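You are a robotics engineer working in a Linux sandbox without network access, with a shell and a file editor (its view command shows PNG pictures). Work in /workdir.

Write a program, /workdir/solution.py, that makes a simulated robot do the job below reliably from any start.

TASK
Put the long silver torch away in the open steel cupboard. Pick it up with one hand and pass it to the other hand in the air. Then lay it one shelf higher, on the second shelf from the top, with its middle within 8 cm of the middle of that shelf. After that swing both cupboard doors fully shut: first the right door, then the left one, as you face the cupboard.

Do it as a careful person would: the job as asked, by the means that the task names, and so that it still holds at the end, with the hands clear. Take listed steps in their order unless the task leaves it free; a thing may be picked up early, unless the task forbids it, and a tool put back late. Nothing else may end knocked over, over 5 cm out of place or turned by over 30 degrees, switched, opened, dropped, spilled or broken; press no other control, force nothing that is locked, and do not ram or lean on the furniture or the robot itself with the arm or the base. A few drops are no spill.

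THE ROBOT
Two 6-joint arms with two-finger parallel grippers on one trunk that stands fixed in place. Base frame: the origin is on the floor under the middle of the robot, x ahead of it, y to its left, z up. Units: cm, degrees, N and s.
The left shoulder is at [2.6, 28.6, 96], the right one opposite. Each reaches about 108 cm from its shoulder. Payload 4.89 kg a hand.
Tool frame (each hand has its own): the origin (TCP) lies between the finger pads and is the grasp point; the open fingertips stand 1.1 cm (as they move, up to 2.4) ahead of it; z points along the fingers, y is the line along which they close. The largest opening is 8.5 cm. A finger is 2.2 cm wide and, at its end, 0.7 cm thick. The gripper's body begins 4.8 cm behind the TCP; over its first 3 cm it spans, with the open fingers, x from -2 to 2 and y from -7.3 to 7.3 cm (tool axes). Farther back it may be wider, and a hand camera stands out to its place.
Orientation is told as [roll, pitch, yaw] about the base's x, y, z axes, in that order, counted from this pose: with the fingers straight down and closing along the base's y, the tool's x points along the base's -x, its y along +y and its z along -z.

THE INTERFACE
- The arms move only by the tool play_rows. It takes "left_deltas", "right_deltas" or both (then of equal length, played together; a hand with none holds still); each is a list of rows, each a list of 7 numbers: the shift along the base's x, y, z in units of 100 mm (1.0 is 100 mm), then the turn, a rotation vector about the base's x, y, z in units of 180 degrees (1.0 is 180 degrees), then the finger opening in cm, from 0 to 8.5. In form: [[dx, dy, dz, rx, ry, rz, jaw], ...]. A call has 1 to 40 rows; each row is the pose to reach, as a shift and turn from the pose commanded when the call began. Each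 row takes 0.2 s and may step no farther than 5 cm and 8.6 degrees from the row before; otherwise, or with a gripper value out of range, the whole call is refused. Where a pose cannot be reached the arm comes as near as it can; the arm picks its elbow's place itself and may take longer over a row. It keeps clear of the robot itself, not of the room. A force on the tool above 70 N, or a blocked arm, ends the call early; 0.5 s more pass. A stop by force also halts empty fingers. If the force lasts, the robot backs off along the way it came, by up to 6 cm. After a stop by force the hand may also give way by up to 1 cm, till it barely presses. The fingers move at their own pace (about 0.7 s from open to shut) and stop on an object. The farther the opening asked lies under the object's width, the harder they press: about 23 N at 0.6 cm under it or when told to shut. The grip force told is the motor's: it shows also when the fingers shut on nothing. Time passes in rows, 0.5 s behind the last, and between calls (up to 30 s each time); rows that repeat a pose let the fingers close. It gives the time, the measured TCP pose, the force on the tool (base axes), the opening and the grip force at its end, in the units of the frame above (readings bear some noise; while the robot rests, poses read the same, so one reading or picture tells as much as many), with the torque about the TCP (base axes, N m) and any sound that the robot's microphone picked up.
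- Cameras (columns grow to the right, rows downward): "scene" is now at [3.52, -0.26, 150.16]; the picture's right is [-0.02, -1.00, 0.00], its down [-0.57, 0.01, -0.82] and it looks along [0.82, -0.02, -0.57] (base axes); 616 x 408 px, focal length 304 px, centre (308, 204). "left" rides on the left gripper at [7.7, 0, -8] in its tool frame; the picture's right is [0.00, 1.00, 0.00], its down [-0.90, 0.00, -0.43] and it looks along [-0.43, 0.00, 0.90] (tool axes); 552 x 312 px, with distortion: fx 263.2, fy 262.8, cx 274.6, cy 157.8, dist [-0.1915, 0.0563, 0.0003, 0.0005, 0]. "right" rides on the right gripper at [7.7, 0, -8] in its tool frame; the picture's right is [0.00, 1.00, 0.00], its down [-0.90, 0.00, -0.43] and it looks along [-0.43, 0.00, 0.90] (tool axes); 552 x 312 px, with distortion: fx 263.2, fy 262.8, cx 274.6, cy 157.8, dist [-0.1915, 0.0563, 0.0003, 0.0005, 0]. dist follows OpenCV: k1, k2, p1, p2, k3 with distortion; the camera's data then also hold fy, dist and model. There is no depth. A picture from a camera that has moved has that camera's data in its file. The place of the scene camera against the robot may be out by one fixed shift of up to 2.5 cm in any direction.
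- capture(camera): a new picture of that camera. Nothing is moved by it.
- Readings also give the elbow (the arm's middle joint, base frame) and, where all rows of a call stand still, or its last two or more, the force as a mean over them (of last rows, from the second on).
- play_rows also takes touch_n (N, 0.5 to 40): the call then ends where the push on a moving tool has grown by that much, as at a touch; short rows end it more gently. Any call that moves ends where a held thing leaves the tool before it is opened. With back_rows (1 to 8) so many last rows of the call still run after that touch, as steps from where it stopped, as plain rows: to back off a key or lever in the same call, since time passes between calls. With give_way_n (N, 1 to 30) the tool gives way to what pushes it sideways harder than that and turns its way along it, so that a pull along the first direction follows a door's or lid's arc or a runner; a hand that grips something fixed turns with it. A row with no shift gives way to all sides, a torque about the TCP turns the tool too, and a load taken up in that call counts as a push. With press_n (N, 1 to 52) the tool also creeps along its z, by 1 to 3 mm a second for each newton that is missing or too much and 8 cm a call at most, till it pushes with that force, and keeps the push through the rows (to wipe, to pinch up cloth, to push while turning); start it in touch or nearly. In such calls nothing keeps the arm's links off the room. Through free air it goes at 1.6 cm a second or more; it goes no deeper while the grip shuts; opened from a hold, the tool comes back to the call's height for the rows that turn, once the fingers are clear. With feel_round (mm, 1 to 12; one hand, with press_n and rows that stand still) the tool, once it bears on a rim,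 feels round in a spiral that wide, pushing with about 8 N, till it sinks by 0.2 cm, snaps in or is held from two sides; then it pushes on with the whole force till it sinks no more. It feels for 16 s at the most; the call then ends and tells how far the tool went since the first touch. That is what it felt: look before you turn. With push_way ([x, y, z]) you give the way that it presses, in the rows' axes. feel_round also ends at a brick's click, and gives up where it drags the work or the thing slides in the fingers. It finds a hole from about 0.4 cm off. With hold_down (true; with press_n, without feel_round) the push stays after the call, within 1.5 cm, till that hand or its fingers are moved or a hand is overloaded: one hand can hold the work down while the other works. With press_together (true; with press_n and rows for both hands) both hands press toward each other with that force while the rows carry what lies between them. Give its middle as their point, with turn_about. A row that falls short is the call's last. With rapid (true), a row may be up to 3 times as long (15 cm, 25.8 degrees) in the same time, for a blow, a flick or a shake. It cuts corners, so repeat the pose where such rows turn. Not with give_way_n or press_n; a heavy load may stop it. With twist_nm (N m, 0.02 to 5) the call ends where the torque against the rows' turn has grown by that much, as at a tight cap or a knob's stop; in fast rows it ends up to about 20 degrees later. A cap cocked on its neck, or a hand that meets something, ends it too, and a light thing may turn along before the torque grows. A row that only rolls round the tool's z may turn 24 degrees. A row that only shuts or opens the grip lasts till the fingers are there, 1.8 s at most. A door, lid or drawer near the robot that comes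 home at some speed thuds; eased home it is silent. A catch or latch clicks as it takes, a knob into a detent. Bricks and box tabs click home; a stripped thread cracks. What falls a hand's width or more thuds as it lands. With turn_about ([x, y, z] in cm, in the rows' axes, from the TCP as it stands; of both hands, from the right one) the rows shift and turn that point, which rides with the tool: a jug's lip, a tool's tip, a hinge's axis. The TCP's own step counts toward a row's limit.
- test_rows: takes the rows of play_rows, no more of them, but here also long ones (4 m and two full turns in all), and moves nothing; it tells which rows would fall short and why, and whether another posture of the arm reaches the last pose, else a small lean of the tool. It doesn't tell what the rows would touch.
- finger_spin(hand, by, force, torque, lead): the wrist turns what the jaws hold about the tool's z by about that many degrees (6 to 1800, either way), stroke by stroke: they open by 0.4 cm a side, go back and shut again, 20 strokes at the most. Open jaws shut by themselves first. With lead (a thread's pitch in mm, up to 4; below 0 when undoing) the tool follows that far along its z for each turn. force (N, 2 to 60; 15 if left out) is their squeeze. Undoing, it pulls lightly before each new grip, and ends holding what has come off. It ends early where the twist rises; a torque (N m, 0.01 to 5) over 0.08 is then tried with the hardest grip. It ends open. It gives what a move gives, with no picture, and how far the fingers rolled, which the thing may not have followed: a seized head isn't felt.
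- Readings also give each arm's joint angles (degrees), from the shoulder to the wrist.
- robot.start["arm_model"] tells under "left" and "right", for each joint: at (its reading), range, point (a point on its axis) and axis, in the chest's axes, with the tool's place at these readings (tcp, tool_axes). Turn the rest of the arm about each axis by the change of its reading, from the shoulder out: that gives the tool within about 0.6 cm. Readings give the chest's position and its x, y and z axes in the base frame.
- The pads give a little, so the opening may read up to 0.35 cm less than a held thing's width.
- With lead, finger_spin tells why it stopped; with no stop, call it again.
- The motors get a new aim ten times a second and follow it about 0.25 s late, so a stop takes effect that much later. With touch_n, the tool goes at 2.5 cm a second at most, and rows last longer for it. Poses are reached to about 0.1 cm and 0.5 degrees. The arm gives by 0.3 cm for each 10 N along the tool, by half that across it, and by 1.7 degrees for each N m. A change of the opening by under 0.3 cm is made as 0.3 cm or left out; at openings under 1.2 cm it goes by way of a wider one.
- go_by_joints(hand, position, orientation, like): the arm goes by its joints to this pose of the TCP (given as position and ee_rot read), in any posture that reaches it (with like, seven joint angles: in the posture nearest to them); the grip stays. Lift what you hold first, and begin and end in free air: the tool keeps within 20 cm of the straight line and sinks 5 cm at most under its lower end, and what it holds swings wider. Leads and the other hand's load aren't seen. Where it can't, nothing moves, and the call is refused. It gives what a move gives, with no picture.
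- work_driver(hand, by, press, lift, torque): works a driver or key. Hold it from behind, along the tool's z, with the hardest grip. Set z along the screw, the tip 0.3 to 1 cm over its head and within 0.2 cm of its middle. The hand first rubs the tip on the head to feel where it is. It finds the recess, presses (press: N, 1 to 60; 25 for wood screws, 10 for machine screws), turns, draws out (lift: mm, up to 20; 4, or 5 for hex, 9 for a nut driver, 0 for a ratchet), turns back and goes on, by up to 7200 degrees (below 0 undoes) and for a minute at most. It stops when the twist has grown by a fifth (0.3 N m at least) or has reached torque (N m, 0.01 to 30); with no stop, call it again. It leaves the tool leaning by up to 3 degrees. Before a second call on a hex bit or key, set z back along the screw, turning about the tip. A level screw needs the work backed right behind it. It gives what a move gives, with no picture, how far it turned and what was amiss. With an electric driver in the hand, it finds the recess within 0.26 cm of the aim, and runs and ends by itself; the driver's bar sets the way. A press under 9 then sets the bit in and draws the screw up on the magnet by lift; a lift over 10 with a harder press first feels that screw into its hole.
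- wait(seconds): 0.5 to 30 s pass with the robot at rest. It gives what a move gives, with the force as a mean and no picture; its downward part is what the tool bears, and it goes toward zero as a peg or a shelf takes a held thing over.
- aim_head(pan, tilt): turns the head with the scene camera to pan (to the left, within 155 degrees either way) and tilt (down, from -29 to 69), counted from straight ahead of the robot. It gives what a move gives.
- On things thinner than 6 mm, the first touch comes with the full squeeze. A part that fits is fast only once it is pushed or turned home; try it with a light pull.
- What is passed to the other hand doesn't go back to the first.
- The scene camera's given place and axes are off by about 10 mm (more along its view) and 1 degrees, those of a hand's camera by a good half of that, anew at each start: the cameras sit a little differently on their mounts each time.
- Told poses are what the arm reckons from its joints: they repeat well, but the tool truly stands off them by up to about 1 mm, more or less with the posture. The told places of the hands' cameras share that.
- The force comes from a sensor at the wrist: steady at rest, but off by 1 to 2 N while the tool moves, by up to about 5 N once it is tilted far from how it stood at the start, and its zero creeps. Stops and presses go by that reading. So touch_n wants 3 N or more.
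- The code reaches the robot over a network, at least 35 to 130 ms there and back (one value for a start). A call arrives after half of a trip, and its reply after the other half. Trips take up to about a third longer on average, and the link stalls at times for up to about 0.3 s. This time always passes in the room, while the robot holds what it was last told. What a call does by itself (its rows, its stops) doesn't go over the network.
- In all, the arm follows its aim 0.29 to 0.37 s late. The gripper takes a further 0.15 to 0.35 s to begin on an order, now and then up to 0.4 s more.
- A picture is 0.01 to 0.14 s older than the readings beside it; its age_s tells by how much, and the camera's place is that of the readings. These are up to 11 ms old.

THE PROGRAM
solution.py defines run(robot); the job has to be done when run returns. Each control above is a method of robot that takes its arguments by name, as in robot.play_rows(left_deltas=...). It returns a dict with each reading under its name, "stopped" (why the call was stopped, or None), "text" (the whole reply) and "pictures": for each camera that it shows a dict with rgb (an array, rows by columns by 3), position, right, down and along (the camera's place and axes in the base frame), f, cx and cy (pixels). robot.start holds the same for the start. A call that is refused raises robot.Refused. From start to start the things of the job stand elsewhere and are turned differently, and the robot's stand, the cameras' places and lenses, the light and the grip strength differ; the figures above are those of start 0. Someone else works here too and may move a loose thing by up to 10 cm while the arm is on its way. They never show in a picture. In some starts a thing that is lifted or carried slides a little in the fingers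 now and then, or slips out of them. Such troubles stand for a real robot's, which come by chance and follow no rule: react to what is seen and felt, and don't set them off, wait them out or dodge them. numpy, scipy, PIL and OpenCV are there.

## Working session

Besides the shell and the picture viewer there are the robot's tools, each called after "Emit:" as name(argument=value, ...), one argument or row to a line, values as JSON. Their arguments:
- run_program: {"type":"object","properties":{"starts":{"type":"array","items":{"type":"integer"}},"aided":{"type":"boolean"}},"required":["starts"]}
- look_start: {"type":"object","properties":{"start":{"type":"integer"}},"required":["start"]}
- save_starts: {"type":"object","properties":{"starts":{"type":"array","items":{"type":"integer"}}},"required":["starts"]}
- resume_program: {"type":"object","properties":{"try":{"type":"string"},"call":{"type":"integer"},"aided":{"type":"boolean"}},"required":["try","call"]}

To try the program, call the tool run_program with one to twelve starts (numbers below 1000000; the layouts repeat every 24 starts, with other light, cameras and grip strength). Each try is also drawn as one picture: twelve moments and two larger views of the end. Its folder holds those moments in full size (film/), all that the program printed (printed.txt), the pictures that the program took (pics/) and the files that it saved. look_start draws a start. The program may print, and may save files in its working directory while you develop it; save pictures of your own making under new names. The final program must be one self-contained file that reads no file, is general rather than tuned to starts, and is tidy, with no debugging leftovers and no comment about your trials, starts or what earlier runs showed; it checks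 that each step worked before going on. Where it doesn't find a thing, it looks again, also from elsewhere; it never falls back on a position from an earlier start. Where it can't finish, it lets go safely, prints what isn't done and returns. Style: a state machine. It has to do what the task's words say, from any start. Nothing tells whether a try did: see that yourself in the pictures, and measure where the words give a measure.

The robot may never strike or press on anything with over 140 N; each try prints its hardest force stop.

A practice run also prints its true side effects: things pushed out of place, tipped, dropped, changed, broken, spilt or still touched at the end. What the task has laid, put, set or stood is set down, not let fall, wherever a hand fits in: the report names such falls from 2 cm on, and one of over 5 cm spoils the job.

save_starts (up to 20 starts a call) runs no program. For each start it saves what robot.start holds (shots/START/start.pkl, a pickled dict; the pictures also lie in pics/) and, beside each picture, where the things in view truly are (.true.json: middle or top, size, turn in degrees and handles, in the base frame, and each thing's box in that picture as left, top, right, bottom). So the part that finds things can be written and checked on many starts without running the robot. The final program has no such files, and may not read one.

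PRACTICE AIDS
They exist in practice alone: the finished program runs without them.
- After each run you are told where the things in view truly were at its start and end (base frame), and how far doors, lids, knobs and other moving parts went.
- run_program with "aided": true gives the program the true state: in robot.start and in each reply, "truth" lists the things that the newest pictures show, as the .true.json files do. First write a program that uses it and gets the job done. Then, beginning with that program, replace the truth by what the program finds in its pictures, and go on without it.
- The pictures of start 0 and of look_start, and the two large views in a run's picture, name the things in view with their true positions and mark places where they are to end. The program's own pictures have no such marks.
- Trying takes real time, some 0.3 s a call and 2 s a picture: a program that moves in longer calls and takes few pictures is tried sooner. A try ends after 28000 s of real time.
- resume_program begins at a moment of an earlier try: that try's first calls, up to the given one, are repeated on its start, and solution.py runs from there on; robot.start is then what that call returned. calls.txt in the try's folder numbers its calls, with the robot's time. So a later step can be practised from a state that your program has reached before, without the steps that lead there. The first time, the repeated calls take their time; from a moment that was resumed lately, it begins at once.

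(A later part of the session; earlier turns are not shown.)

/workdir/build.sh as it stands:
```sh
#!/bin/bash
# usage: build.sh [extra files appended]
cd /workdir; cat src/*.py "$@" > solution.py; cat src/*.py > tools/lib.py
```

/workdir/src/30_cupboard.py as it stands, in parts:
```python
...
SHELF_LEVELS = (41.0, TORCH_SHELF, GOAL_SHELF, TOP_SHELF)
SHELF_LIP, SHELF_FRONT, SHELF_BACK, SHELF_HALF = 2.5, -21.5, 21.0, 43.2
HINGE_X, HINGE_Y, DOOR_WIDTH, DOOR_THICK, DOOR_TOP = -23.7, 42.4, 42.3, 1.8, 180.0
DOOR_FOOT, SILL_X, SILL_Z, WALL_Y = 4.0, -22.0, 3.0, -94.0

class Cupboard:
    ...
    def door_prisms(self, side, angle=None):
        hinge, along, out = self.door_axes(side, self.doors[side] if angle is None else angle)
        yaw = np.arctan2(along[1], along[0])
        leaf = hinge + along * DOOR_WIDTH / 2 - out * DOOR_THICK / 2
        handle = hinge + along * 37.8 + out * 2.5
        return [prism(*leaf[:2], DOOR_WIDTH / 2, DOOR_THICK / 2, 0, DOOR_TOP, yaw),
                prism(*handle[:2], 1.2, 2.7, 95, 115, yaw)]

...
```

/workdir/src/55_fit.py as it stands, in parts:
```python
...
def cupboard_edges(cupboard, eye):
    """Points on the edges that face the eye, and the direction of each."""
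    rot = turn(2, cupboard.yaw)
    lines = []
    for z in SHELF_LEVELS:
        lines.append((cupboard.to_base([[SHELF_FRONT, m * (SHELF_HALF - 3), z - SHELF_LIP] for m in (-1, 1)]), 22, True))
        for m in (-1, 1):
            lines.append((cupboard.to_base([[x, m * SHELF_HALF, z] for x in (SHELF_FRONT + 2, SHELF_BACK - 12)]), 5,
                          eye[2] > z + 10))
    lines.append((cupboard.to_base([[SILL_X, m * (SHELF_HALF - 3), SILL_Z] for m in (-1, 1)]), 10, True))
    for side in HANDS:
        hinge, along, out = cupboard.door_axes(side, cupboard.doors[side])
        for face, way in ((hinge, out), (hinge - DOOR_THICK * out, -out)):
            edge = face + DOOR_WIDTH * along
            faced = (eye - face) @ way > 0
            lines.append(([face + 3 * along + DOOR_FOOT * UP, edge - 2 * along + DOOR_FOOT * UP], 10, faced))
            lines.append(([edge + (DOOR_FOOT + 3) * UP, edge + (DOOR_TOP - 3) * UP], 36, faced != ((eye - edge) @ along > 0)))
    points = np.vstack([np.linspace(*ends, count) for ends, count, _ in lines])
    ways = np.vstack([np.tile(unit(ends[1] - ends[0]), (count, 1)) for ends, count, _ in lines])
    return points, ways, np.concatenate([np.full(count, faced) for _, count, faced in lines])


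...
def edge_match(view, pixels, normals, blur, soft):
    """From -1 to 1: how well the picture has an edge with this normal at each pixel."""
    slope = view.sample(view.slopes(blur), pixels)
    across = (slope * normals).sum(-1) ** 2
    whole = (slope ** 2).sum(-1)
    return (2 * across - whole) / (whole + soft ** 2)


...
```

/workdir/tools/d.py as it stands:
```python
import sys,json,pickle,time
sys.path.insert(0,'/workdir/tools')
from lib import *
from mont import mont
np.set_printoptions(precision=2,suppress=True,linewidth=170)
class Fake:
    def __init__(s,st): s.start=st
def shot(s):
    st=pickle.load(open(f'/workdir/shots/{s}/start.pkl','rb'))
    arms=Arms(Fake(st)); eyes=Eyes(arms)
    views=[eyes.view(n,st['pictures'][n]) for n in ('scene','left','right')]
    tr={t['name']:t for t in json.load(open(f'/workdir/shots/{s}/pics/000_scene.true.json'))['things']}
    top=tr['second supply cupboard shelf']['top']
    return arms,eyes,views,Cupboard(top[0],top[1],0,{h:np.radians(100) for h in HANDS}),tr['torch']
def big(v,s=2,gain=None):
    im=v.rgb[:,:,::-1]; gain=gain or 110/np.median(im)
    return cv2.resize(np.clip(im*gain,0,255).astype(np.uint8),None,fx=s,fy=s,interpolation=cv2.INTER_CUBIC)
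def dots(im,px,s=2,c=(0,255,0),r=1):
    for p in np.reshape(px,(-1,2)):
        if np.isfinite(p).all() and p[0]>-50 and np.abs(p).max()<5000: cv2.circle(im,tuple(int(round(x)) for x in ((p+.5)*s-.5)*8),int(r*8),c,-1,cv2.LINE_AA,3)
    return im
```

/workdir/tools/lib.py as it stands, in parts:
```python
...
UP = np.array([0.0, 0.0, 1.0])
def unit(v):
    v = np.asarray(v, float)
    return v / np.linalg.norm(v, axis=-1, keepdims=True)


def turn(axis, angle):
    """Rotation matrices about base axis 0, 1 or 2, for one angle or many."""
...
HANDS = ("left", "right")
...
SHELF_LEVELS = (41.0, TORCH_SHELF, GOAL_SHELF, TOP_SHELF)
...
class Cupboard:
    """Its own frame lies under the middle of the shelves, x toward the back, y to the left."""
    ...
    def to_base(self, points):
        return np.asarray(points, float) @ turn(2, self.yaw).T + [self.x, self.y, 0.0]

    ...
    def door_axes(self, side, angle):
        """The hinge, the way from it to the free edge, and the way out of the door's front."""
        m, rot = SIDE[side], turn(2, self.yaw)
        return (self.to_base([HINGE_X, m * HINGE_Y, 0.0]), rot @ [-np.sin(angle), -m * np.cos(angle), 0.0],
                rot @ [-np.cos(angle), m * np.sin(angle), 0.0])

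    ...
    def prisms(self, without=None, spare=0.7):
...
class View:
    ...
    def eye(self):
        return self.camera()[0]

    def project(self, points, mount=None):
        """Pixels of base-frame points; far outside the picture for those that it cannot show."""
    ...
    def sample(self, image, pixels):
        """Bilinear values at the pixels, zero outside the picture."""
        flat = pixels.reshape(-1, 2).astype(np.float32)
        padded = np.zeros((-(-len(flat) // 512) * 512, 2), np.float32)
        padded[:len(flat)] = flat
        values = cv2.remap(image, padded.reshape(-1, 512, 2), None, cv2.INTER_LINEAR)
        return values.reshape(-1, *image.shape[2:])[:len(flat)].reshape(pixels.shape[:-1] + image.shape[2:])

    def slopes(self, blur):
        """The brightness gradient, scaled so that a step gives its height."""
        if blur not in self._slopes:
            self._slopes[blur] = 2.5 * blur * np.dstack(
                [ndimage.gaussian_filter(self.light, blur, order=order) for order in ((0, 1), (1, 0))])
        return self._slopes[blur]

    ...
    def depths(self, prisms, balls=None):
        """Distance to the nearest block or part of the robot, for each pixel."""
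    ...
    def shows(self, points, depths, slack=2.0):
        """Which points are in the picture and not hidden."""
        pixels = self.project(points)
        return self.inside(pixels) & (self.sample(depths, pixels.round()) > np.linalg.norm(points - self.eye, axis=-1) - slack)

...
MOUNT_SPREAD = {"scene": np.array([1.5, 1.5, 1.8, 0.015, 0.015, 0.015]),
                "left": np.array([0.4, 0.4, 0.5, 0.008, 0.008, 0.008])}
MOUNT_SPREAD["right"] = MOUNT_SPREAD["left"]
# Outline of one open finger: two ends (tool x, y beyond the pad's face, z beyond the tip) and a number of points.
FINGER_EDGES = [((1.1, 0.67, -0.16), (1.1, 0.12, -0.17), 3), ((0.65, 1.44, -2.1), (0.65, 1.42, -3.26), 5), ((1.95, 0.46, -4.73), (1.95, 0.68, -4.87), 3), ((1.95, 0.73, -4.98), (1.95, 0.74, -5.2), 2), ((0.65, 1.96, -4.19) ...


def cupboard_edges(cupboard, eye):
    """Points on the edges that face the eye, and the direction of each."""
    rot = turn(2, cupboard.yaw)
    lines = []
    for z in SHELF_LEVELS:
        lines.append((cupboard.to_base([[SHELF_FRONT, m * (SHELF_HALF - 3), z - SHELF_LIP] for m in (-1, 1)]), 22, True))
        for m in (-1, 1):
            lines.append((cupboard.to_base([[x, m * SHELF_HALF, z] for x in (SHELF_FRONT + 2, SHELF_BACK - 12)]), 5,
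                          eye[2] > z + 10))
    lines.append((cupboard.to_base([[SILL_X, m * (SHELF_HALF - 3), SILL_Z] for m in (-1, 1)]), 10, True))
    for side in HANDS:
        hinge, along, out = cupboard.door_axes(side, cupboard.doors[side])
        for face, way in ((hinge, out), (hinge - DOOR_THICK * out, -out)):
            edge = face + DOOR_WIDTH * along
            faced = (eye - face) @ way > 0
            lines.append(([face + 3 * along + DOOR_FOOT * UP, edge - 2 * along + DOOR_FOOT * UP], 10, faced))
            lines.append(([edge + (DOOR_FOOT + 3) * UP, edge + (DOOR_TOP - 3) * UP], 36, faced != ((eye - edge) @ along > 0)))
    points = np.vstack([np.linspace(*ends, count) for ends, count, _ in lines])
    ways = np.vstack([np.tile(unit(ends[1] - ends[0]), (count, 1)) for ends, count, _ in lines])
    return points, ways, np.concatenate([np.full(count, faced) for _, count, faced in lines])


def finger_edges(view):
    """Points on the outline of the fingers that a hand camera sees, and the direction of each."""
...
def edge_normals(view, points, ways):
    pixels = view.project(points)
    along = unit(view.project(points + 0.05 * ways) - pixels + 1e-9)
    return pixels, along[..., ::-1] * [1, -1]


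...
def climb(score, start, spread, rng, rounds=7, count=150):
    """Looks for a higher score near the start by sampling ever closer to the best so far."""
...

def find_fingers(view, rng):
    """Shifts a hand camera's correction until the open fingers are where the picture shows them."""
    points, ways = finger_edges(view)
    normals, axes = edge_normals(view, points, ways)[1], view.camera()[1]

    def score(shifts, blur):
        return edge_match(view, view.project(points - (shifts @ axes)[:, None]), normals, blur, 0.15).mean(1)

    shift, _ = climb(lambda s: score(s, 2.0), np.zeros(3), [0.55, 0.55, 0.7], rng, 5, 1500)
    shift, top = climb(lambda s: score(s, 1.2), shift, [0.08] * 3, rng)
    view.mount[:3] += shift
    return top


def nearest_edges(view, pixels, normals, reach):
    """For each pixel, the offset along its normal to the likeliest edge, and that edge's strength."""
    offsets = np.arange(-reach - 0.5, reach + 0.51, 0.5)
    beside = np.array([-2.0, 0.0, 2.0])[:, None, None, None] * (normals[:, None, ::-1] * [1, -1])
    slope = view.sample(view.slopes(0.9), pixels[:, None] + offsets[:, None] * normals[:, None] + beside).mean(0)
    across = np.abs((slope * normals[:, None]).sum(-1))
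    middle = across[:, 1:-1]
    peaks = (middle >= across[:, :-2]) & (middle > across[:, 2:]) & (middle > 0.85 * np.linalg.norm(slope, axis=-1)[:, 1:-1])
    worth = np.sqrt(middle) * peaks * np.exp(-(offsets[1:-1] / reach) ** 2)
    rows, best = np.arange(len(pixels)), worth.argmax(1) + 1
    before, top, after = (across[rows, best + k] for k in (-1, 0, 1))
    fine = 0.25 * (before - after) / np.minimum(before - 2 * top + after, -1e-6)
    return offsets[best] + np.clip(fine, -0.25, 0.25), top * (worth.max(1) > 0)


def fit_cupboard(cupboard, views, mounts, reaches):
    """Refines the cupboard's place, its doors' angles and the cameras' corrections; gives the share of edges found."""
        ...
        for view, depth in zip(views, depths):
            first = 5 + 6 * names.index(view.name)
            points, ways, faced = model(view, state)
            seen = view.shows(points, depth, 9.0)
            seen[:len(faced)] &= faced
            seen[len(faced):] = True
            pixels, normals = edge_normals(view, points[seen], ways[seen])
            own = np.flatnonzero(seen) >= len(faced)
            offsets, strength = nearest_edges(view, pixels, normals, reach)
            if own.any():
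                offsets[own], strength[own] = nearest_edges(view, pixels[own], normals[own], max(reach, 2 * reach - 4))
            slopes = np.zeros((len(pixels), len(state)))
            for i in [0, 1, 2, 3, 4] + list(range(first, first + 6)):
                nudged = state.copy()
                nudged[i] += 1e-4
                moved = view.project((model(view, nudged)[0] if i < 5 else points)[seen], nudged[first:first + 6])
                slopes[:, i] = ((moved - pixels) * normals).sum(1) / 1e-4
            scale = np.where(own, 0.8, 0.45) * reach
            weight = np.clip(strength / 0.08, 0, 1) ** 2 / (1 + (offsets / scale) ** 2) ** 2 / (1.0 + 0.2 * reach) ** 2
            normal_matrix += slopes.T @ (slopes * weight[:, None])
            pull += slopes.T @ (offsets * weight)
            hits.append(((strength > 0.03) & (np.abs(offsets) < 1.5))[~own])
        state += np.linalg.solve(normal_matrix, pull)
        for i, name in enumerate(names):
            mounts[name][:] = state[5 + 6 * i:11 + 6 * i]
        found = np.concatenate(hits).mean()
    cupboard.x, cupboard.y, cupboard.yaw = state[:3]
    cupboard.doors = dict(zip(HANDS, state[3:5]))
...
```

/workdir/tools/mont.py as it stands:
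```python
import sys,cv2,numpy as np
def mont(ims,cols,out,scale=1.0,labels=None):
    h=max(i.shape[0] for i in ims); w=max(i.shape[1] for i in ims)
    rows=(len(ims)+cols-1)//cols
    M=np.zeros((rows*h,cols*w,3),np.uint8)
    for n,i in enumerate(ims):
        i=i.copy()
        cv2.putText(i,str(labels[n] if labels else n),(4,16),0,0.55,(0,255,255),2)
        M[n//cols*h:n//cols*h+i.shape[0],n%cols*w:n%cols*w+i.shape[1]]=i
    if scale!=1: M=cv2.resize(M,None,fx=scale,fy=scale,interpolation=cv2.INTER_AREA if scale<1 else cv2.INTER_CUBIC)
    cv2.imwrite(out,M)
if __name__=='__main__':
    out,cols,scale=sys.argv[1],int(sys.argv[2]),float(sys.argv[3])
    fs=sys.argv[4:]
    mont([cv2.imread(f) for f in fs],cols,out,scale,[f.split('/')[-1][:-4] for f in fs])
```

```bash
cd /workdir; python3 - <<'E'
p='/workdir/src/55_fit.py'; s=open(p).read()
a=s.index("FINGER_EDGES = ["); b=s.index("def cupboard_edges")
s=s[:a]+'''FINGER_EDGES = [((1.1, 0.51, -0.36), (1.1, 0.0, -0.39), 3), ((0.625, 0.0, 0.0), (-0.5, 0.0, 0.02), 4),
                ((-1.13, 0.0, -0.62), (-1.13, 0.0, -3.47), 8), ((0.65, 1.34, -2.16), (0.65, 1.34, -3.26), 5),
                ((1.95, 0.46, -4.61), (1.95, 0.61, -4.81), 3), ((1.95, 0.64, -4.92), (1.95, 0.64, -5.14), 2),
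                ((0.65, 1.87, -4.18), (0.65, 2.36, -4.36), 4), ((1.35, 2.57, -4.7), (1.35, 2.79, -4.87), 3),
                ((1.35, 2.92, -5.28), (1.35, 2.8, -6.38), 8), ((1.95, -1.35, -6.05), (1.95, -1.7, -6.45), 4)]


'''+s[b:]
s=s.replace("np.array([0.4, 0.4, 0.5, 0.008, 0.008, 0.008])","np.array([0.35, 0.35, 0.55, 0.01, 0.01, 0.007])")
s=s.replace('''            offsets, strength = nearest_edges(view, pixels, normals, reach)
            if own.any():
                offsets[own], strength[own] = nearest_edges(view, pixels[own], normals[own], max(reach, 2 * reach - 4))
''','''            offsets, strength = nearest_edges(view, pixels, normals, reach)
            if own.any():
                offsets[own], strength[own] = nearest_edges(view, pixels[own], normals[own], 2.5)
''').replace('''            scale = np.where(own, 0.8, 0.45) * reach
            weight = np.clip(strength / 0.08, 0, 1) ** 2 / (1 + (offsets / scale) ** 2) ** 2 / (1.0 + 0.2 * reach) ** 2
''','''            doubt = np.where(own, 2.5, reach)
            weight = np.clip(strength / 0.08, 0, 1) ** 2 / (1 + (offsets / (0.6 * doubt)) ** 2) ** 2 / (0.5 + 0.3 * doubt) ** 2
''')
open(p,'w').write(s)
E
./build.sh; cd tools; cat > fitdims2.py <<'E'
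from d import *
import lib
rng=np.random.default_rng(0)
S=[]
for s in range(24):
    arms,eyes,views,cup,t=shot(s)
    for v in views[1:]: find_fingers(v,rng)
    c=Cupboard(cup.x,cup.y,0,cup.doors); fit_cupboard(c,views,eyes.mounts,[14,10,8,6,5,4])
    S+=[(v,cup,v.depths(cup.prisms(spare=0))) for v in views]
names=['front','lip','half','sillx','sillz','inner','outer','width','foot','topx','jx','jy']
D=np.array([-21.5,2.5,43.2,-22.5,0,1.8,0,42.3,4,-21.5,-21.9,43.2])
def edges(cup,eye,D):
    fr,lip,half,sx,sz,inner,outer,wd,foot,topx,jx,jy=D; L=[]
    for z in SHELF_LEVELS:
        L.append((cup.to_base([[fr,m*39,z-lip] for m in(-1,1)]),22,True,'lip%d'%z))
        for m in (-1,1): L.append((cup.to_base([[x,m*half,z] for x in(-19,9)]),5,eye[2]>z+10,'side'))
    L.append((cup.to_base([[sx,m*39,sz] for m in(-1,1)]),10,True,'sill'))
    for side in HANDS:
        h,al,out=cup.door_axes(side,cup.doors[side])
        for face,way,nm in ((h+outer*out,out,'out'),(h-inner*out,-out,'in')):
            e=face+wd*al; f=(eye-face)@way>0
            L.append(([face+3*al+foot*UP,e-2*al+foot*UP],10,f,'foot'+nm+side))
            L.append(([e+7*UP,e+177*UP],36,f!=((eye-e)@al>0),'edge'+nm+side))
    return np.vstack([np.linspace(*e,c) for e,c,_,_ in L]),np.vstack([np.tile(unit(e[1]-e[0]),(c,1)) for e,c,_,_ in L]),np.concatenate([[f]*c for _,c,f,_ in L]),np.concatenate([[n]*c for _,c,_,n in L])
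for reach in [8,8,6,6,5,5,4,4,3,3,3,2.5,2.5]:
    n=len(D); H=np.eye(n)/9; gq=np.zeros(n); B=[]; st={}
    for v,cup,dep in S:
        P,W,F,NM=edges(cup,v.eye,D); seen=F&v.shows(P,dep,9)
        px,nr=edge_normals(v,P[seen],W[seen]); o,sg=nearest_edges(v,px,nr,reach); PP=P[seen]
        JD=np.array([((v.project(edges(cup,v.eye,D+1e-3*e)[0][seen])-px)*nr).sum(1)/1e-3 for e in np.eye(n)]).T
        w=np.clip(sg/.08,0,1)**2/(1+(o/(.6*reach))**2)**2
        for k in set(NM[seen]): m=NM[seen]==k; st.setdefault((k,v.name=='scene'),[]).append(np.c_[o[m],sg[m]])
        if v.tool:
            P2,W2=finger_edges(v); p2,n2=edge_normals(v,P2,W2); o2,s2=nearest_edges(v,p2,n2,2.5)
            PP=np.vstack([PP,P2]);px=np.vstack([px,p2]);nr=np.vstack([nr,n2]);o=np.r_[o,o2];w=np.r_[w,np.clip(s2/.08,0,1)**2/(1+(o2/1.5)**2)**2];JD=np.vstack([JD,np.zeros((len(o2),n))])
        JM=np.array([((v.project(PP,v.mount+1e-4*e)-px)*nr).sum(1)/1e-4 for e in np.eye(6)]).T
        sp=MOUNT_SPREAD[v.name]; A=JM.T@(JM*w[:,None])+np.diag(sp**-2.); b=JM.T@(o*w)-v.mount/sp**2; C=JD.T@(JM*w[:,None]); Ai=np.linalg.inv(A)
        H+=JD.T@(JD*w[:,None])-C@Ai@C.T; gq+=JD.T@(o*w)-C@Ai@b; B.append((Ai,b,C))
    dD=np.linalg.solve(H,gq); D+=dD
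    for (v,_,_),(Ai,b,C) in zip(S,B): v.mount+=Ai@(b-C.T@dD)
print(dict(zip(names,D.round(2).tolist())))
for k in sorted(st):
    a=np.vstack(st[k]); gd=a[:,1]>.03; print(k,len(a),'hit %.2f mean %.2f sd %.2f str %.2f'%(gd.mean(),a[gd,0].mean(),a[gd,0].std(),np.median(a[:,1])))
for nm in('scene','left','right'):
    M=np.array([v.mount for v,_,_ in S if v.name==nm])*[1,1,1,57,57,57]; print(nm,M.mean(0),M.std(0))
E
python3 fitdims2.py
```

```text
{'front': -20.6, 'lip': 2.47, 'half': 42.36, 'sillx': -22.94, 'sillz': 0.01, 'inner': 1.77, 'outer': -1.12, 'width': 42.07, 'foot': 7.0, 'topx': -21.5, 'jx': -21.9, 'jy': 43.2}
(np.str_('edgeinleft'), False) 581 hit 1.00 mean -0.08 sd 0.20 str 0.68
(np.str_('edgeinright'), False) 755 hit 1.00 mean -0.09 sd 0.25 str 0.35
(np.str_('edgeoutleft'), False) 287 hit 0.97 mean -0.02 sd 0.47 str 0.59
(np.str_('edgeoutleft'), True) 314 hit 1.00 mean 0.00 sd 0.18 str 0.47
(np.str_('edgeoutright'), False) 145 hit 1.00 mean -0.11 sd 0.53 str 0.31
(np.str_('edgeoutright'), True) 306 hit 0.99 mean -0.08 sd 0.60 str 0.17
(np.str_('footinleft'), False) 454 hit 1.00 mean -0.09 sd 0.21 str 0.42
(np.str_('footinleft'), True) 133 hit 0.99 mean -0.08 sd 0.31 str 0.52
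(np.str_('footinright'), False) 450 hit 1.00 mean -0.03 sd 0.12 str 0.38
(np.str_('footinright'), True) 120 hit 1.00 mean -0.26 sd 0.34 str 0.49
(np.str_('footoutright'), False) 23 hit 1.00 mean 0.19 sd 0.84 str 0.14
(np.str_('lip110'), False) 137 hit 1.00 mean -0.04 sd 0.25 str 0.63
(np.str_('lip110'), True) 388 hit 1.00 mean 0.05 sd 0.19 str 0.74
(np.str_('lip145'), True) 307 hit 1.00 mean -0.02 sd 0.34 str 0.95
(np.str_('lip41'), False) 990 hit 1.00 mean -0.14 sd 0.45 str 0.20
(np.str_('lip41'), True) 528 hit 1.00 mean -0.08 sd 0.14 str 0.43
(np.str_('lip75'), False) 876 hit 1.00 mean 0.05 sd 0.24 str 0.48
(np.str_('lip75'), True) 528 hit 1.00 mean 0.08 sd 0.18 str 0.90
(np.str_('side'), False) 635 hit 0.84 mean 0.07 sd 0.77 str 0.15
(np.str_('side'), True) 534 hit 0.78 mean -0.08 sd 0.76 str 0.18
(np.str_('sill'), False) 450 hit 0.99 mean -0.06 sd 0.57 str 0.21
(np.str_('sill'), True) 220 hit 1.00 mean 0.01 sd 0.25 str 0.24
scene [ 0.39  0.41  0.15 -0.15 -0.25 -0.06] [1.06 0.67 1.05 0.63 0.72 0.65]
left [ 0.06 -0.01 -0.01 -0.1  -0.03  0.05] [0.41 0.35 0.52 0.35 0.36 0.25]
right [ 0.06  0.01 -0.   -0.02 -0.1   0.05] [0.37 0.36 0.52 0.32 0.39 0.35]
```

```bash
cd /workdir; python3 - <<'E'
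p='/workdir/src/30_cupboard.py'; s=open(p).read()
s=s.replace("2.5, -21.5, 21.0, 43.2","2.5, -20.6, 21.0, 42.4").replace("4.0, -22.0, 3.0, -94.0","7.0, -22.9, 0.0, -94.0")
s=s.replace("HINGE_X, HINGE_Y, DOOR_WIDTH, DOOR_THICK, DOOR_TOP = -23.7, 42.4, 42.3, 1.8, 180.0","HINGE_X, HINGE_Y, DOOR_WIDTH, DOOR_TOP = -23.7, 42.4, 42.1, 177.0\nDOOR_FRONT, DOOR_BACK = 1.1, -1.8  # its two faces, from the hinge outward")
s=s.replace("- out * DOOR_THICK / 2","+ out * (DOOR_FRONT + DOOR_BACK) / 2").replace("DOOR_THICK / 2, 0","(DOOR_FRONT - DOOR_BACK) / 2, 0")
open(p,'w').write(s)
p='/workdir/src/55_fit.py'; s=open(p).read()
s=s.replace("((hinge, out), (hinge - DOOR_THICK * out, -out))","((hinge + DOOR_FRONT * out, out), (hinge + DOOR_BACK * out, -out))")
open(p,'w').write(s)
E
./build.sh; cd tools; python3 -c "
from d import *
rng=np.random.default_rng(0); ims=[]
for s in (4,22):
    arms,eyes,views,cup,t=shot(s)
    for v in views[1:]: find_fingers(v,rng)
    fit_cupboard(cup,views,eyes.mounts,[14,10,8,6,5,4,3,3,2.5])
    hi,al,out=cup.door_axes('right',cup.doors['right'])
    for v in (views[2],views[0]):
        im=big(v,2)
        for o,c in((1.1,(0,0,255)),(0,(0,255,255)),(-1.8,(0,255,0))):
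            dots(im,v.project(np.linspace(hi+al*42.1+out*o+7*UP,hi+al*42.1+out*o+177*UP,90)),2,c)
        dots(im,v.project(np.array([hi+al*37.8+out*o+z*UP for o in (0,1.1,4,5) for z in (98,105,112)])),2,(255,0,255),2)
        ims.append(im[:400,400:1100] if v.tool else im[300:700,532:])
mont(ims,2,'/tmp/a.png')
"
```

```text
(no output)
```

View /tmp/a.png

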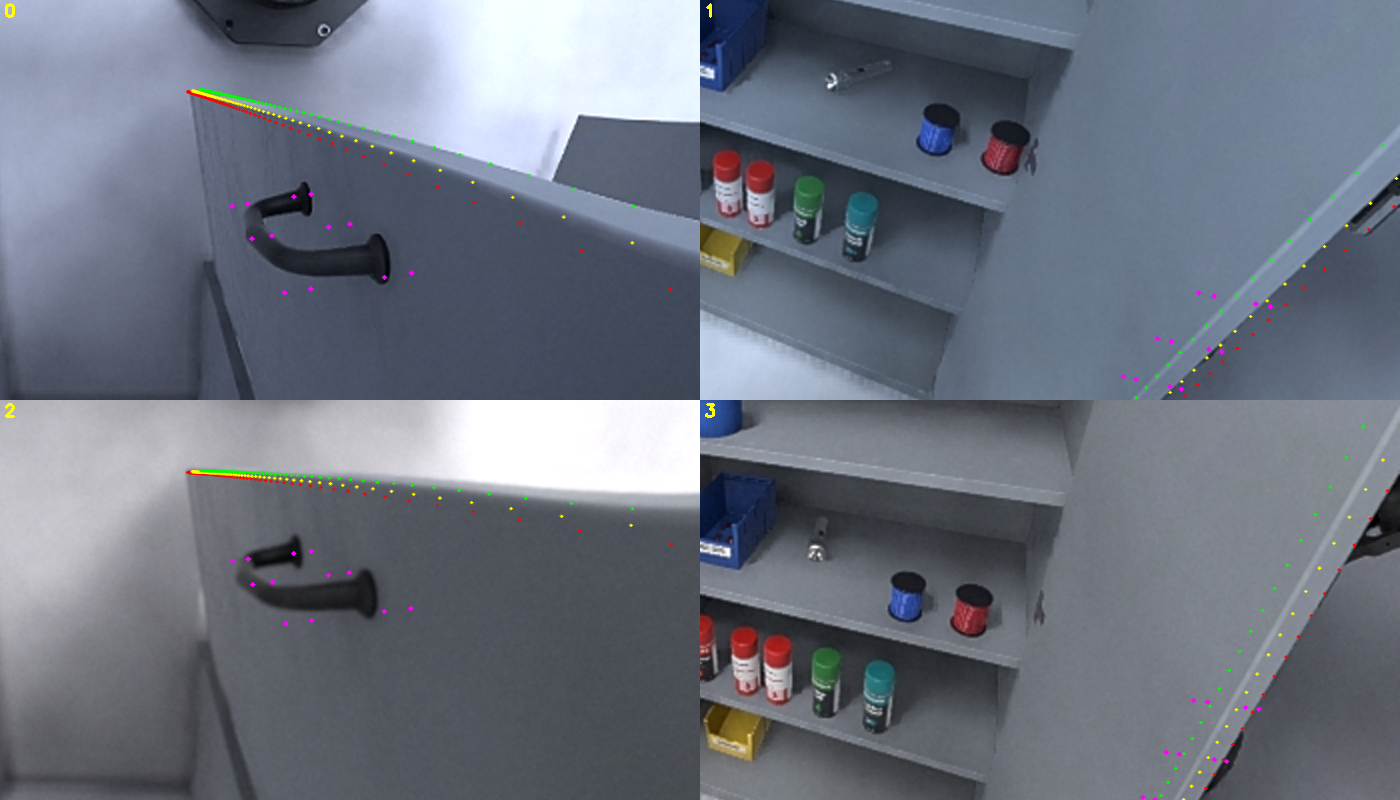

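```bash
cd /workdir; sed -i 's/DOOR_FRONT, DOOR_BACK = 1.1, -1.8/DOOR_FRONT, DOOR_BACK = 0.0, -1.8/' src/30_cupboard.py; ./build.sh; cd tools; sed -i 's/H=np.eye(n)\/9;/H=np.eye(n)\/9; H[6,6]=1e9;/; s/D=np.array(\[.*/D=np.array([-20.6,2.5,42.4,-22.9,0,1.8,-0.1,42.1,7,-21.5,-21.9,43.2])/' fitdims2.py; python3 fitdims2.py | grep -v "lip\|foot[io]"  | cut -c1-200;  python3 fitdims2.py | head -1
```

```text
Traceback (most recent call last):
  File "/workdir/tools/fitdims2.py", line 37, in <module>
    sp=MOUNT_SPREAD[v.name]; A=JM.T@(JM*w[:,None])+np.diag(sp**-2.); b=JM.T@(o*w)-v.mount/sp**2; C=JD.T@(JM*w[:,None]); Ai=np.linalg.inv(A)
                                                                                                   ~~~~^^~~~~~~~~~~~~~
ValueError: matmul: Input operand 1 has a mismatch in its core dimension 0, with gufunc signature (n?,k),(k,m?)->(n?,m?) (size 115 is different from 12)
Traceback (most recent call last):
  File "/workdir/tools/fitdims2.py", line 37, in <module>
    sp=MOUNT_SPREAD[v.name]; A=JM.T@(JM*w[:,None])+np.diag(sp**-2.); b=JM.T@(o*w)-v.mount/sp**2; C=JD.T@(JM*w[:,None]); Ai=np.linalg.inv(A)
                                                                                                   ~~~~^^~~~~~~~~~~~~~
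ValueError: matmul: Input operand 1 has a mismatch in its core dimension 0, with gufunc signature (n?,k),(k,m?)->(n?,m?) (size 115 is different from 12)
```

```bash
cd /workdir/tools; python3 - <<'E'
s=open('fitdims2.py').read()
s=s.replace("        JD=np.array([-20.6,2.5,42.4,-22.9,0,1.8,-0.1,42.1,7,-21.5,-21.9,43.2])","        JD=np.array([((v.project(edges(cup,v.eye,D+1e-3*e)[0][seen])-px)*nr).sum(1)/1e-3 for e in np.eye(n)]).T")
open('fitdims2.py','w').write(s)
E
python3 fitdims2.py | grep -v "str_('lip\|foot[io]"  | cut -c1-200
```

```text
{'front': -20.73, 'lip': 2.36, 'half': 42.38, 'sillx': -22.85, 'sillz': -0.38, 'inner': 1.93, 'outer': -0.1, 'width': 42.05, 'foot': 7.42, 'topx': -21.5, 'jx': -21.9, 'jy': 43.2}
(np.str_('edgeinleft'), False) 581 hit 1.00 mean -0.01 sd 0.20 str 0.68
(np.str_('edgeinright'), False) 768 hit 1.00 mean -0.16 sd 0.28 str 0.35
(np.str_('edgeoutleft'), False) 282 hit 0.96 mean -0.09 sd 0.58 str 0.60
(np.str_('edgeoutleft'), True) 313 hit 0.99 mean -0.11 sd 0.26 str 0.48
(np.str_('edgeoutright'), False) 143 hit 1.00 mean 0.00 sd 0.62 str 0.31
(np.str_('edgeoutright'), True) 307 hit 0.97 mean 0.05 sd 0.46 str 0.18
(np.str_('side'), False) 654 hit 0.83 mean 0.07 sd 0.80 str 0.15
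(np.str_('side'), True) 535 hit 0.78 mean -0.06 sd 0.82 str 0.18
(np.str_('sill'), False) 450 hit 0.99 mean -0.05 sd 0.57 str 0.21
(np.str_('sill'), True) 220 hit 1.00 mean 0.01 sd 0.23 str 0.24
scene [ 0.44  0.51 -0.17 -0.2  -0.21 -0.04] [0.97 0.71 1.08 0.66 0.65 0.65]
left [ 0.06 -0.01 -0.01 -0.12 -0.02  0.06] [0.41 0.35 0.52 0.35 0.36 0.25]
right [ 0.07  0.01 -0.   -0.03 -0.07  0.02] [0.37 0.36 0.52 0.32 0.31 0.34]
```

```bash
cd /workdir; python3 - <<'E'
p='/workdir/src/30_cupboard.py'; s=open(p).read()
s=s.replace("2.5, -20.6, 21.0, 42.4","2.4, -20.7, 21.0, 42.4").replace("7.0, -22.9, 0.0, -94.0","7.2, -22.9, 0.0, -94.0").replace("0.0, -1.8 ","-0.05, -1.85 ")
open(p,'w').write(s)
E
cat >> src/55_fit.py <<'E'


def locate_cupboard(views, mounts):
    """Searches the views for the open cupboard; None if they do not show it."""
    def match(points, ways, blur):
        return sum(edge_match(view, *edge_normals(view, points, ways), blur, 0.1).sum(-1) for view in views)

    wide = dict.fromkeys(HANDS, np.radians(100.0))
    places = np.array([(x, y, 0.0) for x in np.arange(76.0, 132.0, 2.0) for y in np.arange(-50.0, 51.0, 2.0)])
    best = (-np.inf,)
    for yaw in np.radians(np.arange(-24.0, 25.0, 3.0)):
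        points, ways, faced = cupboard_edges(Cupboard(0.0, 0.0, yaw, wide), turn(2, yaw) @ [-95.0, 0.0, 140.0])
        scores = match(points[faced][::2] + places[:, None], ways[faced][::2], 3.5)
        best = max(best, (scores.max(), *places[scores.argmax(), :2], yaw))
    cupboard = Cupboard(*best[1:], wide)
    for side in HANDS:
        scores = {}
        for angle in np.radians(np.arange(60.0, 106.0)):
            cupboard.doors[side] = angle
            points, ways, faced = cupboard_edges(cupboard, views[0].eye)
            scores[angle] = match(points[faced], ways[faced], 3.0)
        cupboard.doors[side] = max(scores, key=scores.get)
    found = fit_cupboard(cupboard, views, mounts, (12, 10, 8, 6, 6, 5, 4, 4, 3, 3, 2.5, 2.5))
    return cupboard if found > 0.6 else None
E
./build.sh; cd tools; cat > t_loc.py <<'E'
from d import *
rng=np.random.default_rng(0)
for s in range(24):
    arms,eyes,views,cup,t=shot(s); t0=time.time()
    tops=[find_fingers(v,rng) for v in views[1:]]
    c=locate_cupboard(views,eyes.mounts)
    print(s,'%.1fs'%(time.time()-t0),np.array(tops),c and (np.array([c.x-cup.x,c.y-cup.y,np.degrees(c.yaw)]+[np.degrees(c.doors[h]) for h in HANDS]),'%.2f'%fit_cupboard(c,views,eyes.mounts,[2.5])))
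E
python3 t_loc.py
```

```text
0 2.8s [0.45 0.51] (array([ 0.05,  0.2 , -0.  , 99.98, 99.68]), '0.96')
1 2.4s [0.66 0.62] (array([ -0.06,   0.16,   0.05, 100.06,  99.6 ]), '0.96')
2 2.3s [0.43 0.5 ] (array([  0.07,   0.11,  -0.09,  99.81, 100.02]), '0.95')
3 2.4s [0.68 0.44] (array([  0.23,   0.09,  -0.11, 100.36,  99.81]), '0.96')
4 2.4s [0.6  0.52] (array([  0.2 ,  -0.17,  -0.21, 100.03, 100.18]), '0.83')
5 2.2s [0.71 0.56] (array([  0.01,   0.15,  -0.09,  99.68, 100.34]), '0.94')
6 2.3s [0.53 0.53] (array([  0.1 ,  -0.15,  -0.13,  99.61, 100.4 ]), '0.95')
7 2.4s [0.49 0.52] (array([  0.07,  -0.02,  -0.02, 100.24,  99.7 ]), '0.95')
8 2.2s [0.41 0.56] (array([  0.1 ,  -0.22,  -0.21, 100.02,  99.76]), '0.96')
9 2.4s [0.46 0.46] (array([  0.09,  -0.15,  -0.02, 100.04,  99.56]), '0.97')
10 2.3s [0.44 0.45] (array([ 0.08, -0.1 , -0.04, 99.32, 99.71]), '0.94')
11 2.4s [0.45 0.55] (array([  0.12,  -0.23,  -0.21,  99.59, 100.36]), '0.96')
12 2.3s [0.47 0.45] (array([  0.02,   0.08,   0.04, 100.18,  99.67]), '0.95')
13 2.5s [0.47 0.46] (array([  0.03,   0.25,  -0.02,  99.78, 100.3 ]), '0.97')
14 2.5s [0.59 0.39] (array([  0.1 ,   0.5 ,   0.16,  99.62, 100.08]), '0.96')
15 2.5s [0.46 0.38] (array([-0.02,  0.09,  0.05, 99.92, 99.84]), '0.95')
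16 2.3s [0.49 0.31] (array([ 0.05, -0.34, -0.17, 99.96, 99.69]), '0.98')
17 2.3s [0.49 0.5 ] (array([ 0.1 ,  0.14,  0.02, 99.83, 99.69]), '0.96')
18 2.3s [0.46 0.52] (array([  0.04,  -0.14,  -0.1 , 100.14,  99.76]), '0.97')
19 2.3s [0.26 0.44] (array([ -0.47,   2.01,   0.41, 100.09, 100.32]), '0.94')
20 2.3s [0.52 0.64] (array([  0.34,  -0.37,  -0.26,  99.32, 100.26]), '0.94')
21 2.3s [0.49 0.55] (array([ 0.08,  0.12,  0.08, 99.8 , 99.67]), '0.96')
22 2.3s [0.42 0.63] (array([  0.32,  -0.84,  -0.41,  99.59, 100.14]), '0.93')
23 2.3s [0.24 0.5 ] (array([-0.36,  1.1 ,  0.42, 98.98, 99.08]), '0.94')
```

```bash
cd /workdir/tools; python3 -c "
from d import *
ims=[]
for s in (19,23):
    arms,eyes,views,cup,t=shot(s); v=views[1]
    for k in range(6):
        v.mount[:]=0; print(s,round(find_fingers(v,np.random.default_rng(k)),2),v.mount[:3],end=' | ')
    print()
    ims.append(dots(big(v,2),v.project(finger_edges(v)[0]))[300:])
mont(ims,1,'/tmp/a.png')
"
```

```text
19 0.36 [ 0.21 -0.17  0.88] | 19 0.36 [ 0.21 -0.17  0.88] | 19 0.36 [ 0.21 -0.17  0.88] | 19 0.36 [ 0.21 -0.17  0.88] | 19 0.36 [ 0.21 -0.17  0.88] | 19 0.36 [ 0.21 -0.17  0.88] | 
23 0.24 [ 1.14 -0.81 -0.53] | 23 0.24 [ 1.11 -0.79 -0.54] | 23 0.24 [ 1.11 -0.79 -0.54] | 23 0.24 [ 1.14 -0.81 -0.53] | 23 0.24 [ 1.14 -0.81 -0.53] | 23 0.24 [ 1.14 -0.81 -0.53] | 
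```

View /tmp/a.png

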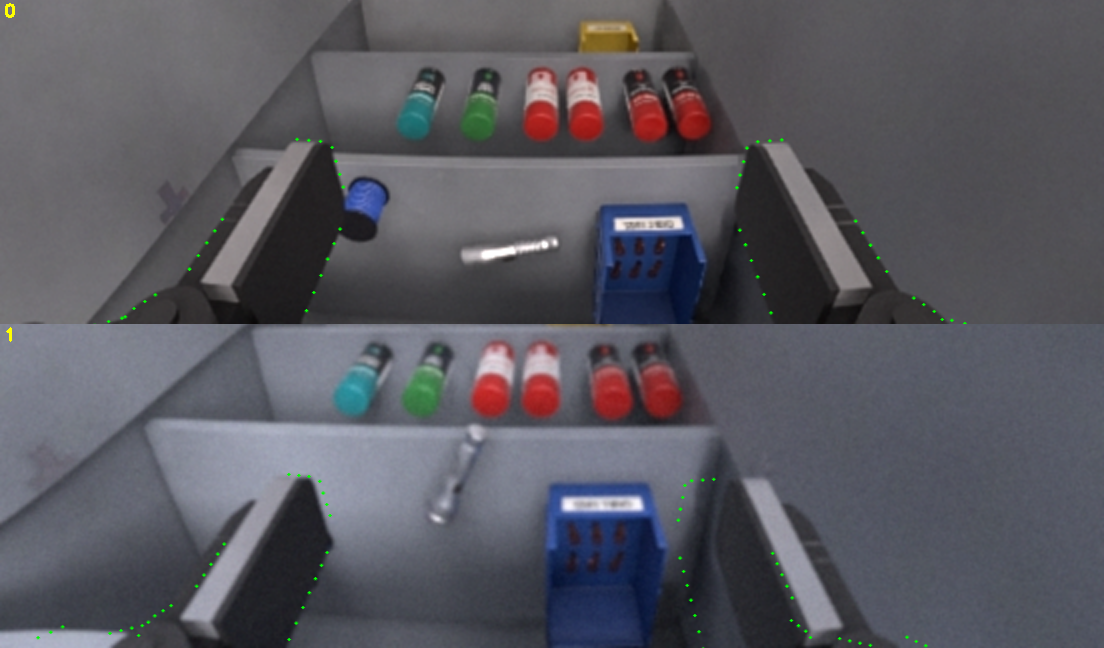

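```bash
cd /workdir; python3 - <<'E'
p='/workdir/src/55_fit.py'; s=open(p).read()
a=s.index("def find_fingers"); b=s.index("def nearest_edges")
s=s[:a]+'''def find_fingers(views, rng):
    """Corrects one hand camera until its open fingers are where its views show them; gives the match."""
    outlines = []
    for view in views:
        points, ways = finger_edges(view)
        hand = np.sign((points - view.tool[0]) @ view.tool[1][:, 1])
        outlines.append((view, points, edge_normals(view, points, ways)[1] * hand[:, None]))

    def score(shifts, blur):
        total = 0.0
        for view, points, outward in outlines:
            pixels = view.project(points - (shifts @ view.told_axes)[:, None], np.r_[0, 0, 0, view.mount[3:]])
            slope = view.sample(view.slopes(blur), pixels)
            total += ((slope * outward).sum(-1) / np.sqrt((slope ** 2).sum(-1) + 0.15 ** 2)).clip(-0.2, 1) ** 3
        return total.mean(1) / len(views)

    across, deep = np.arange(-1.4, 1.41, 0.1), np.arange(-2.2, 2.21, 0.2)
    grid = np.stack(np.meshgrid(across, across, deep), -1).reshape(-1, 3)
    shift, top = climb(lambda s: score(s, 1.3), grid[score(grid, 2.0).argmax()], [0.08] * 3, rng)
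    views[0].mount[:3] = shift
    return top


'''+s[b:]
open(p,'w').write(s)
E
./build.sh; cd tools; python3 -c "
from d import *
import lib
acc=[]
for s in range(16):
    arms,eyes,views,cup,t=shot(s)
    import fing_old
" 2>/dev/null; python3 - <<'E'
import sys; sys.path.insert(0,'/workdir/tools')
from d import *
import lib
arms,eyes,views,cup,t=shot(1); v=views[1]
P,W=finger_edges(v); px,n=edge_normals(v,P,W); h=np.sign((P-v.tool[0])@v.tool[1][:,1]); i=0
for a,b,c in lib.FINGER_EDGES:
    print(a,px[i],(n*h[:,None])[i],px[i+c],(n*h[:,None])[i+c]); i+=2*c
E
```

```text
(1.1, 0.51, -0.36) [160.94 207.89] [-0.07  1.  ] [386.72 207.56] [0.07 1.  ]
(0.625, 0.0, 0.0) [176.94 212.09] [-0.97  0.23] [370.71 211.81] [0.97 0.23]
(-1.13, 0.0, -0.62) [180.14 250.96] [-0.93 -0.37] [367.69 250.72] [ 0.93 -0.37]
(0.65, 1.34, -2.16) [127.04 244.33] [-0.84 -0.54] [420.85 243.96] [ 0.84 -0.54]
(1.95, 0.46, -4.61) [103.46 272.84] [-0.52 -0.85] [444.46 272.48] [ 0.52 -0.85]
(1.95, 0.64, -4.92) [ 91.8  281.21] [-0.83 -0.56] [456.2  280.84] [ 0.83 -0.57]
(0.65, 1.87, -4.18) [ 85.53 286.1 ] [-0.2  -0.98] [462.67 285.71] [ 0.2  -0.98]
(1.35, 2.57, -4.7) [ 45.5  283.95] [-0.38 -0.92] [502.81 283.41] [ 0.38 -0.93]
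(1.35, 2.92, -5.28) [ 14.66 303.13] [-0.72 -0.69] [533.65 302.43] [ 0.72 -0.69]
(1.95, -1.35, -6.05) [143.46 328.17] [-0.92  0.4 ] [404.33 327.99] [0.92 0.4 ]
```

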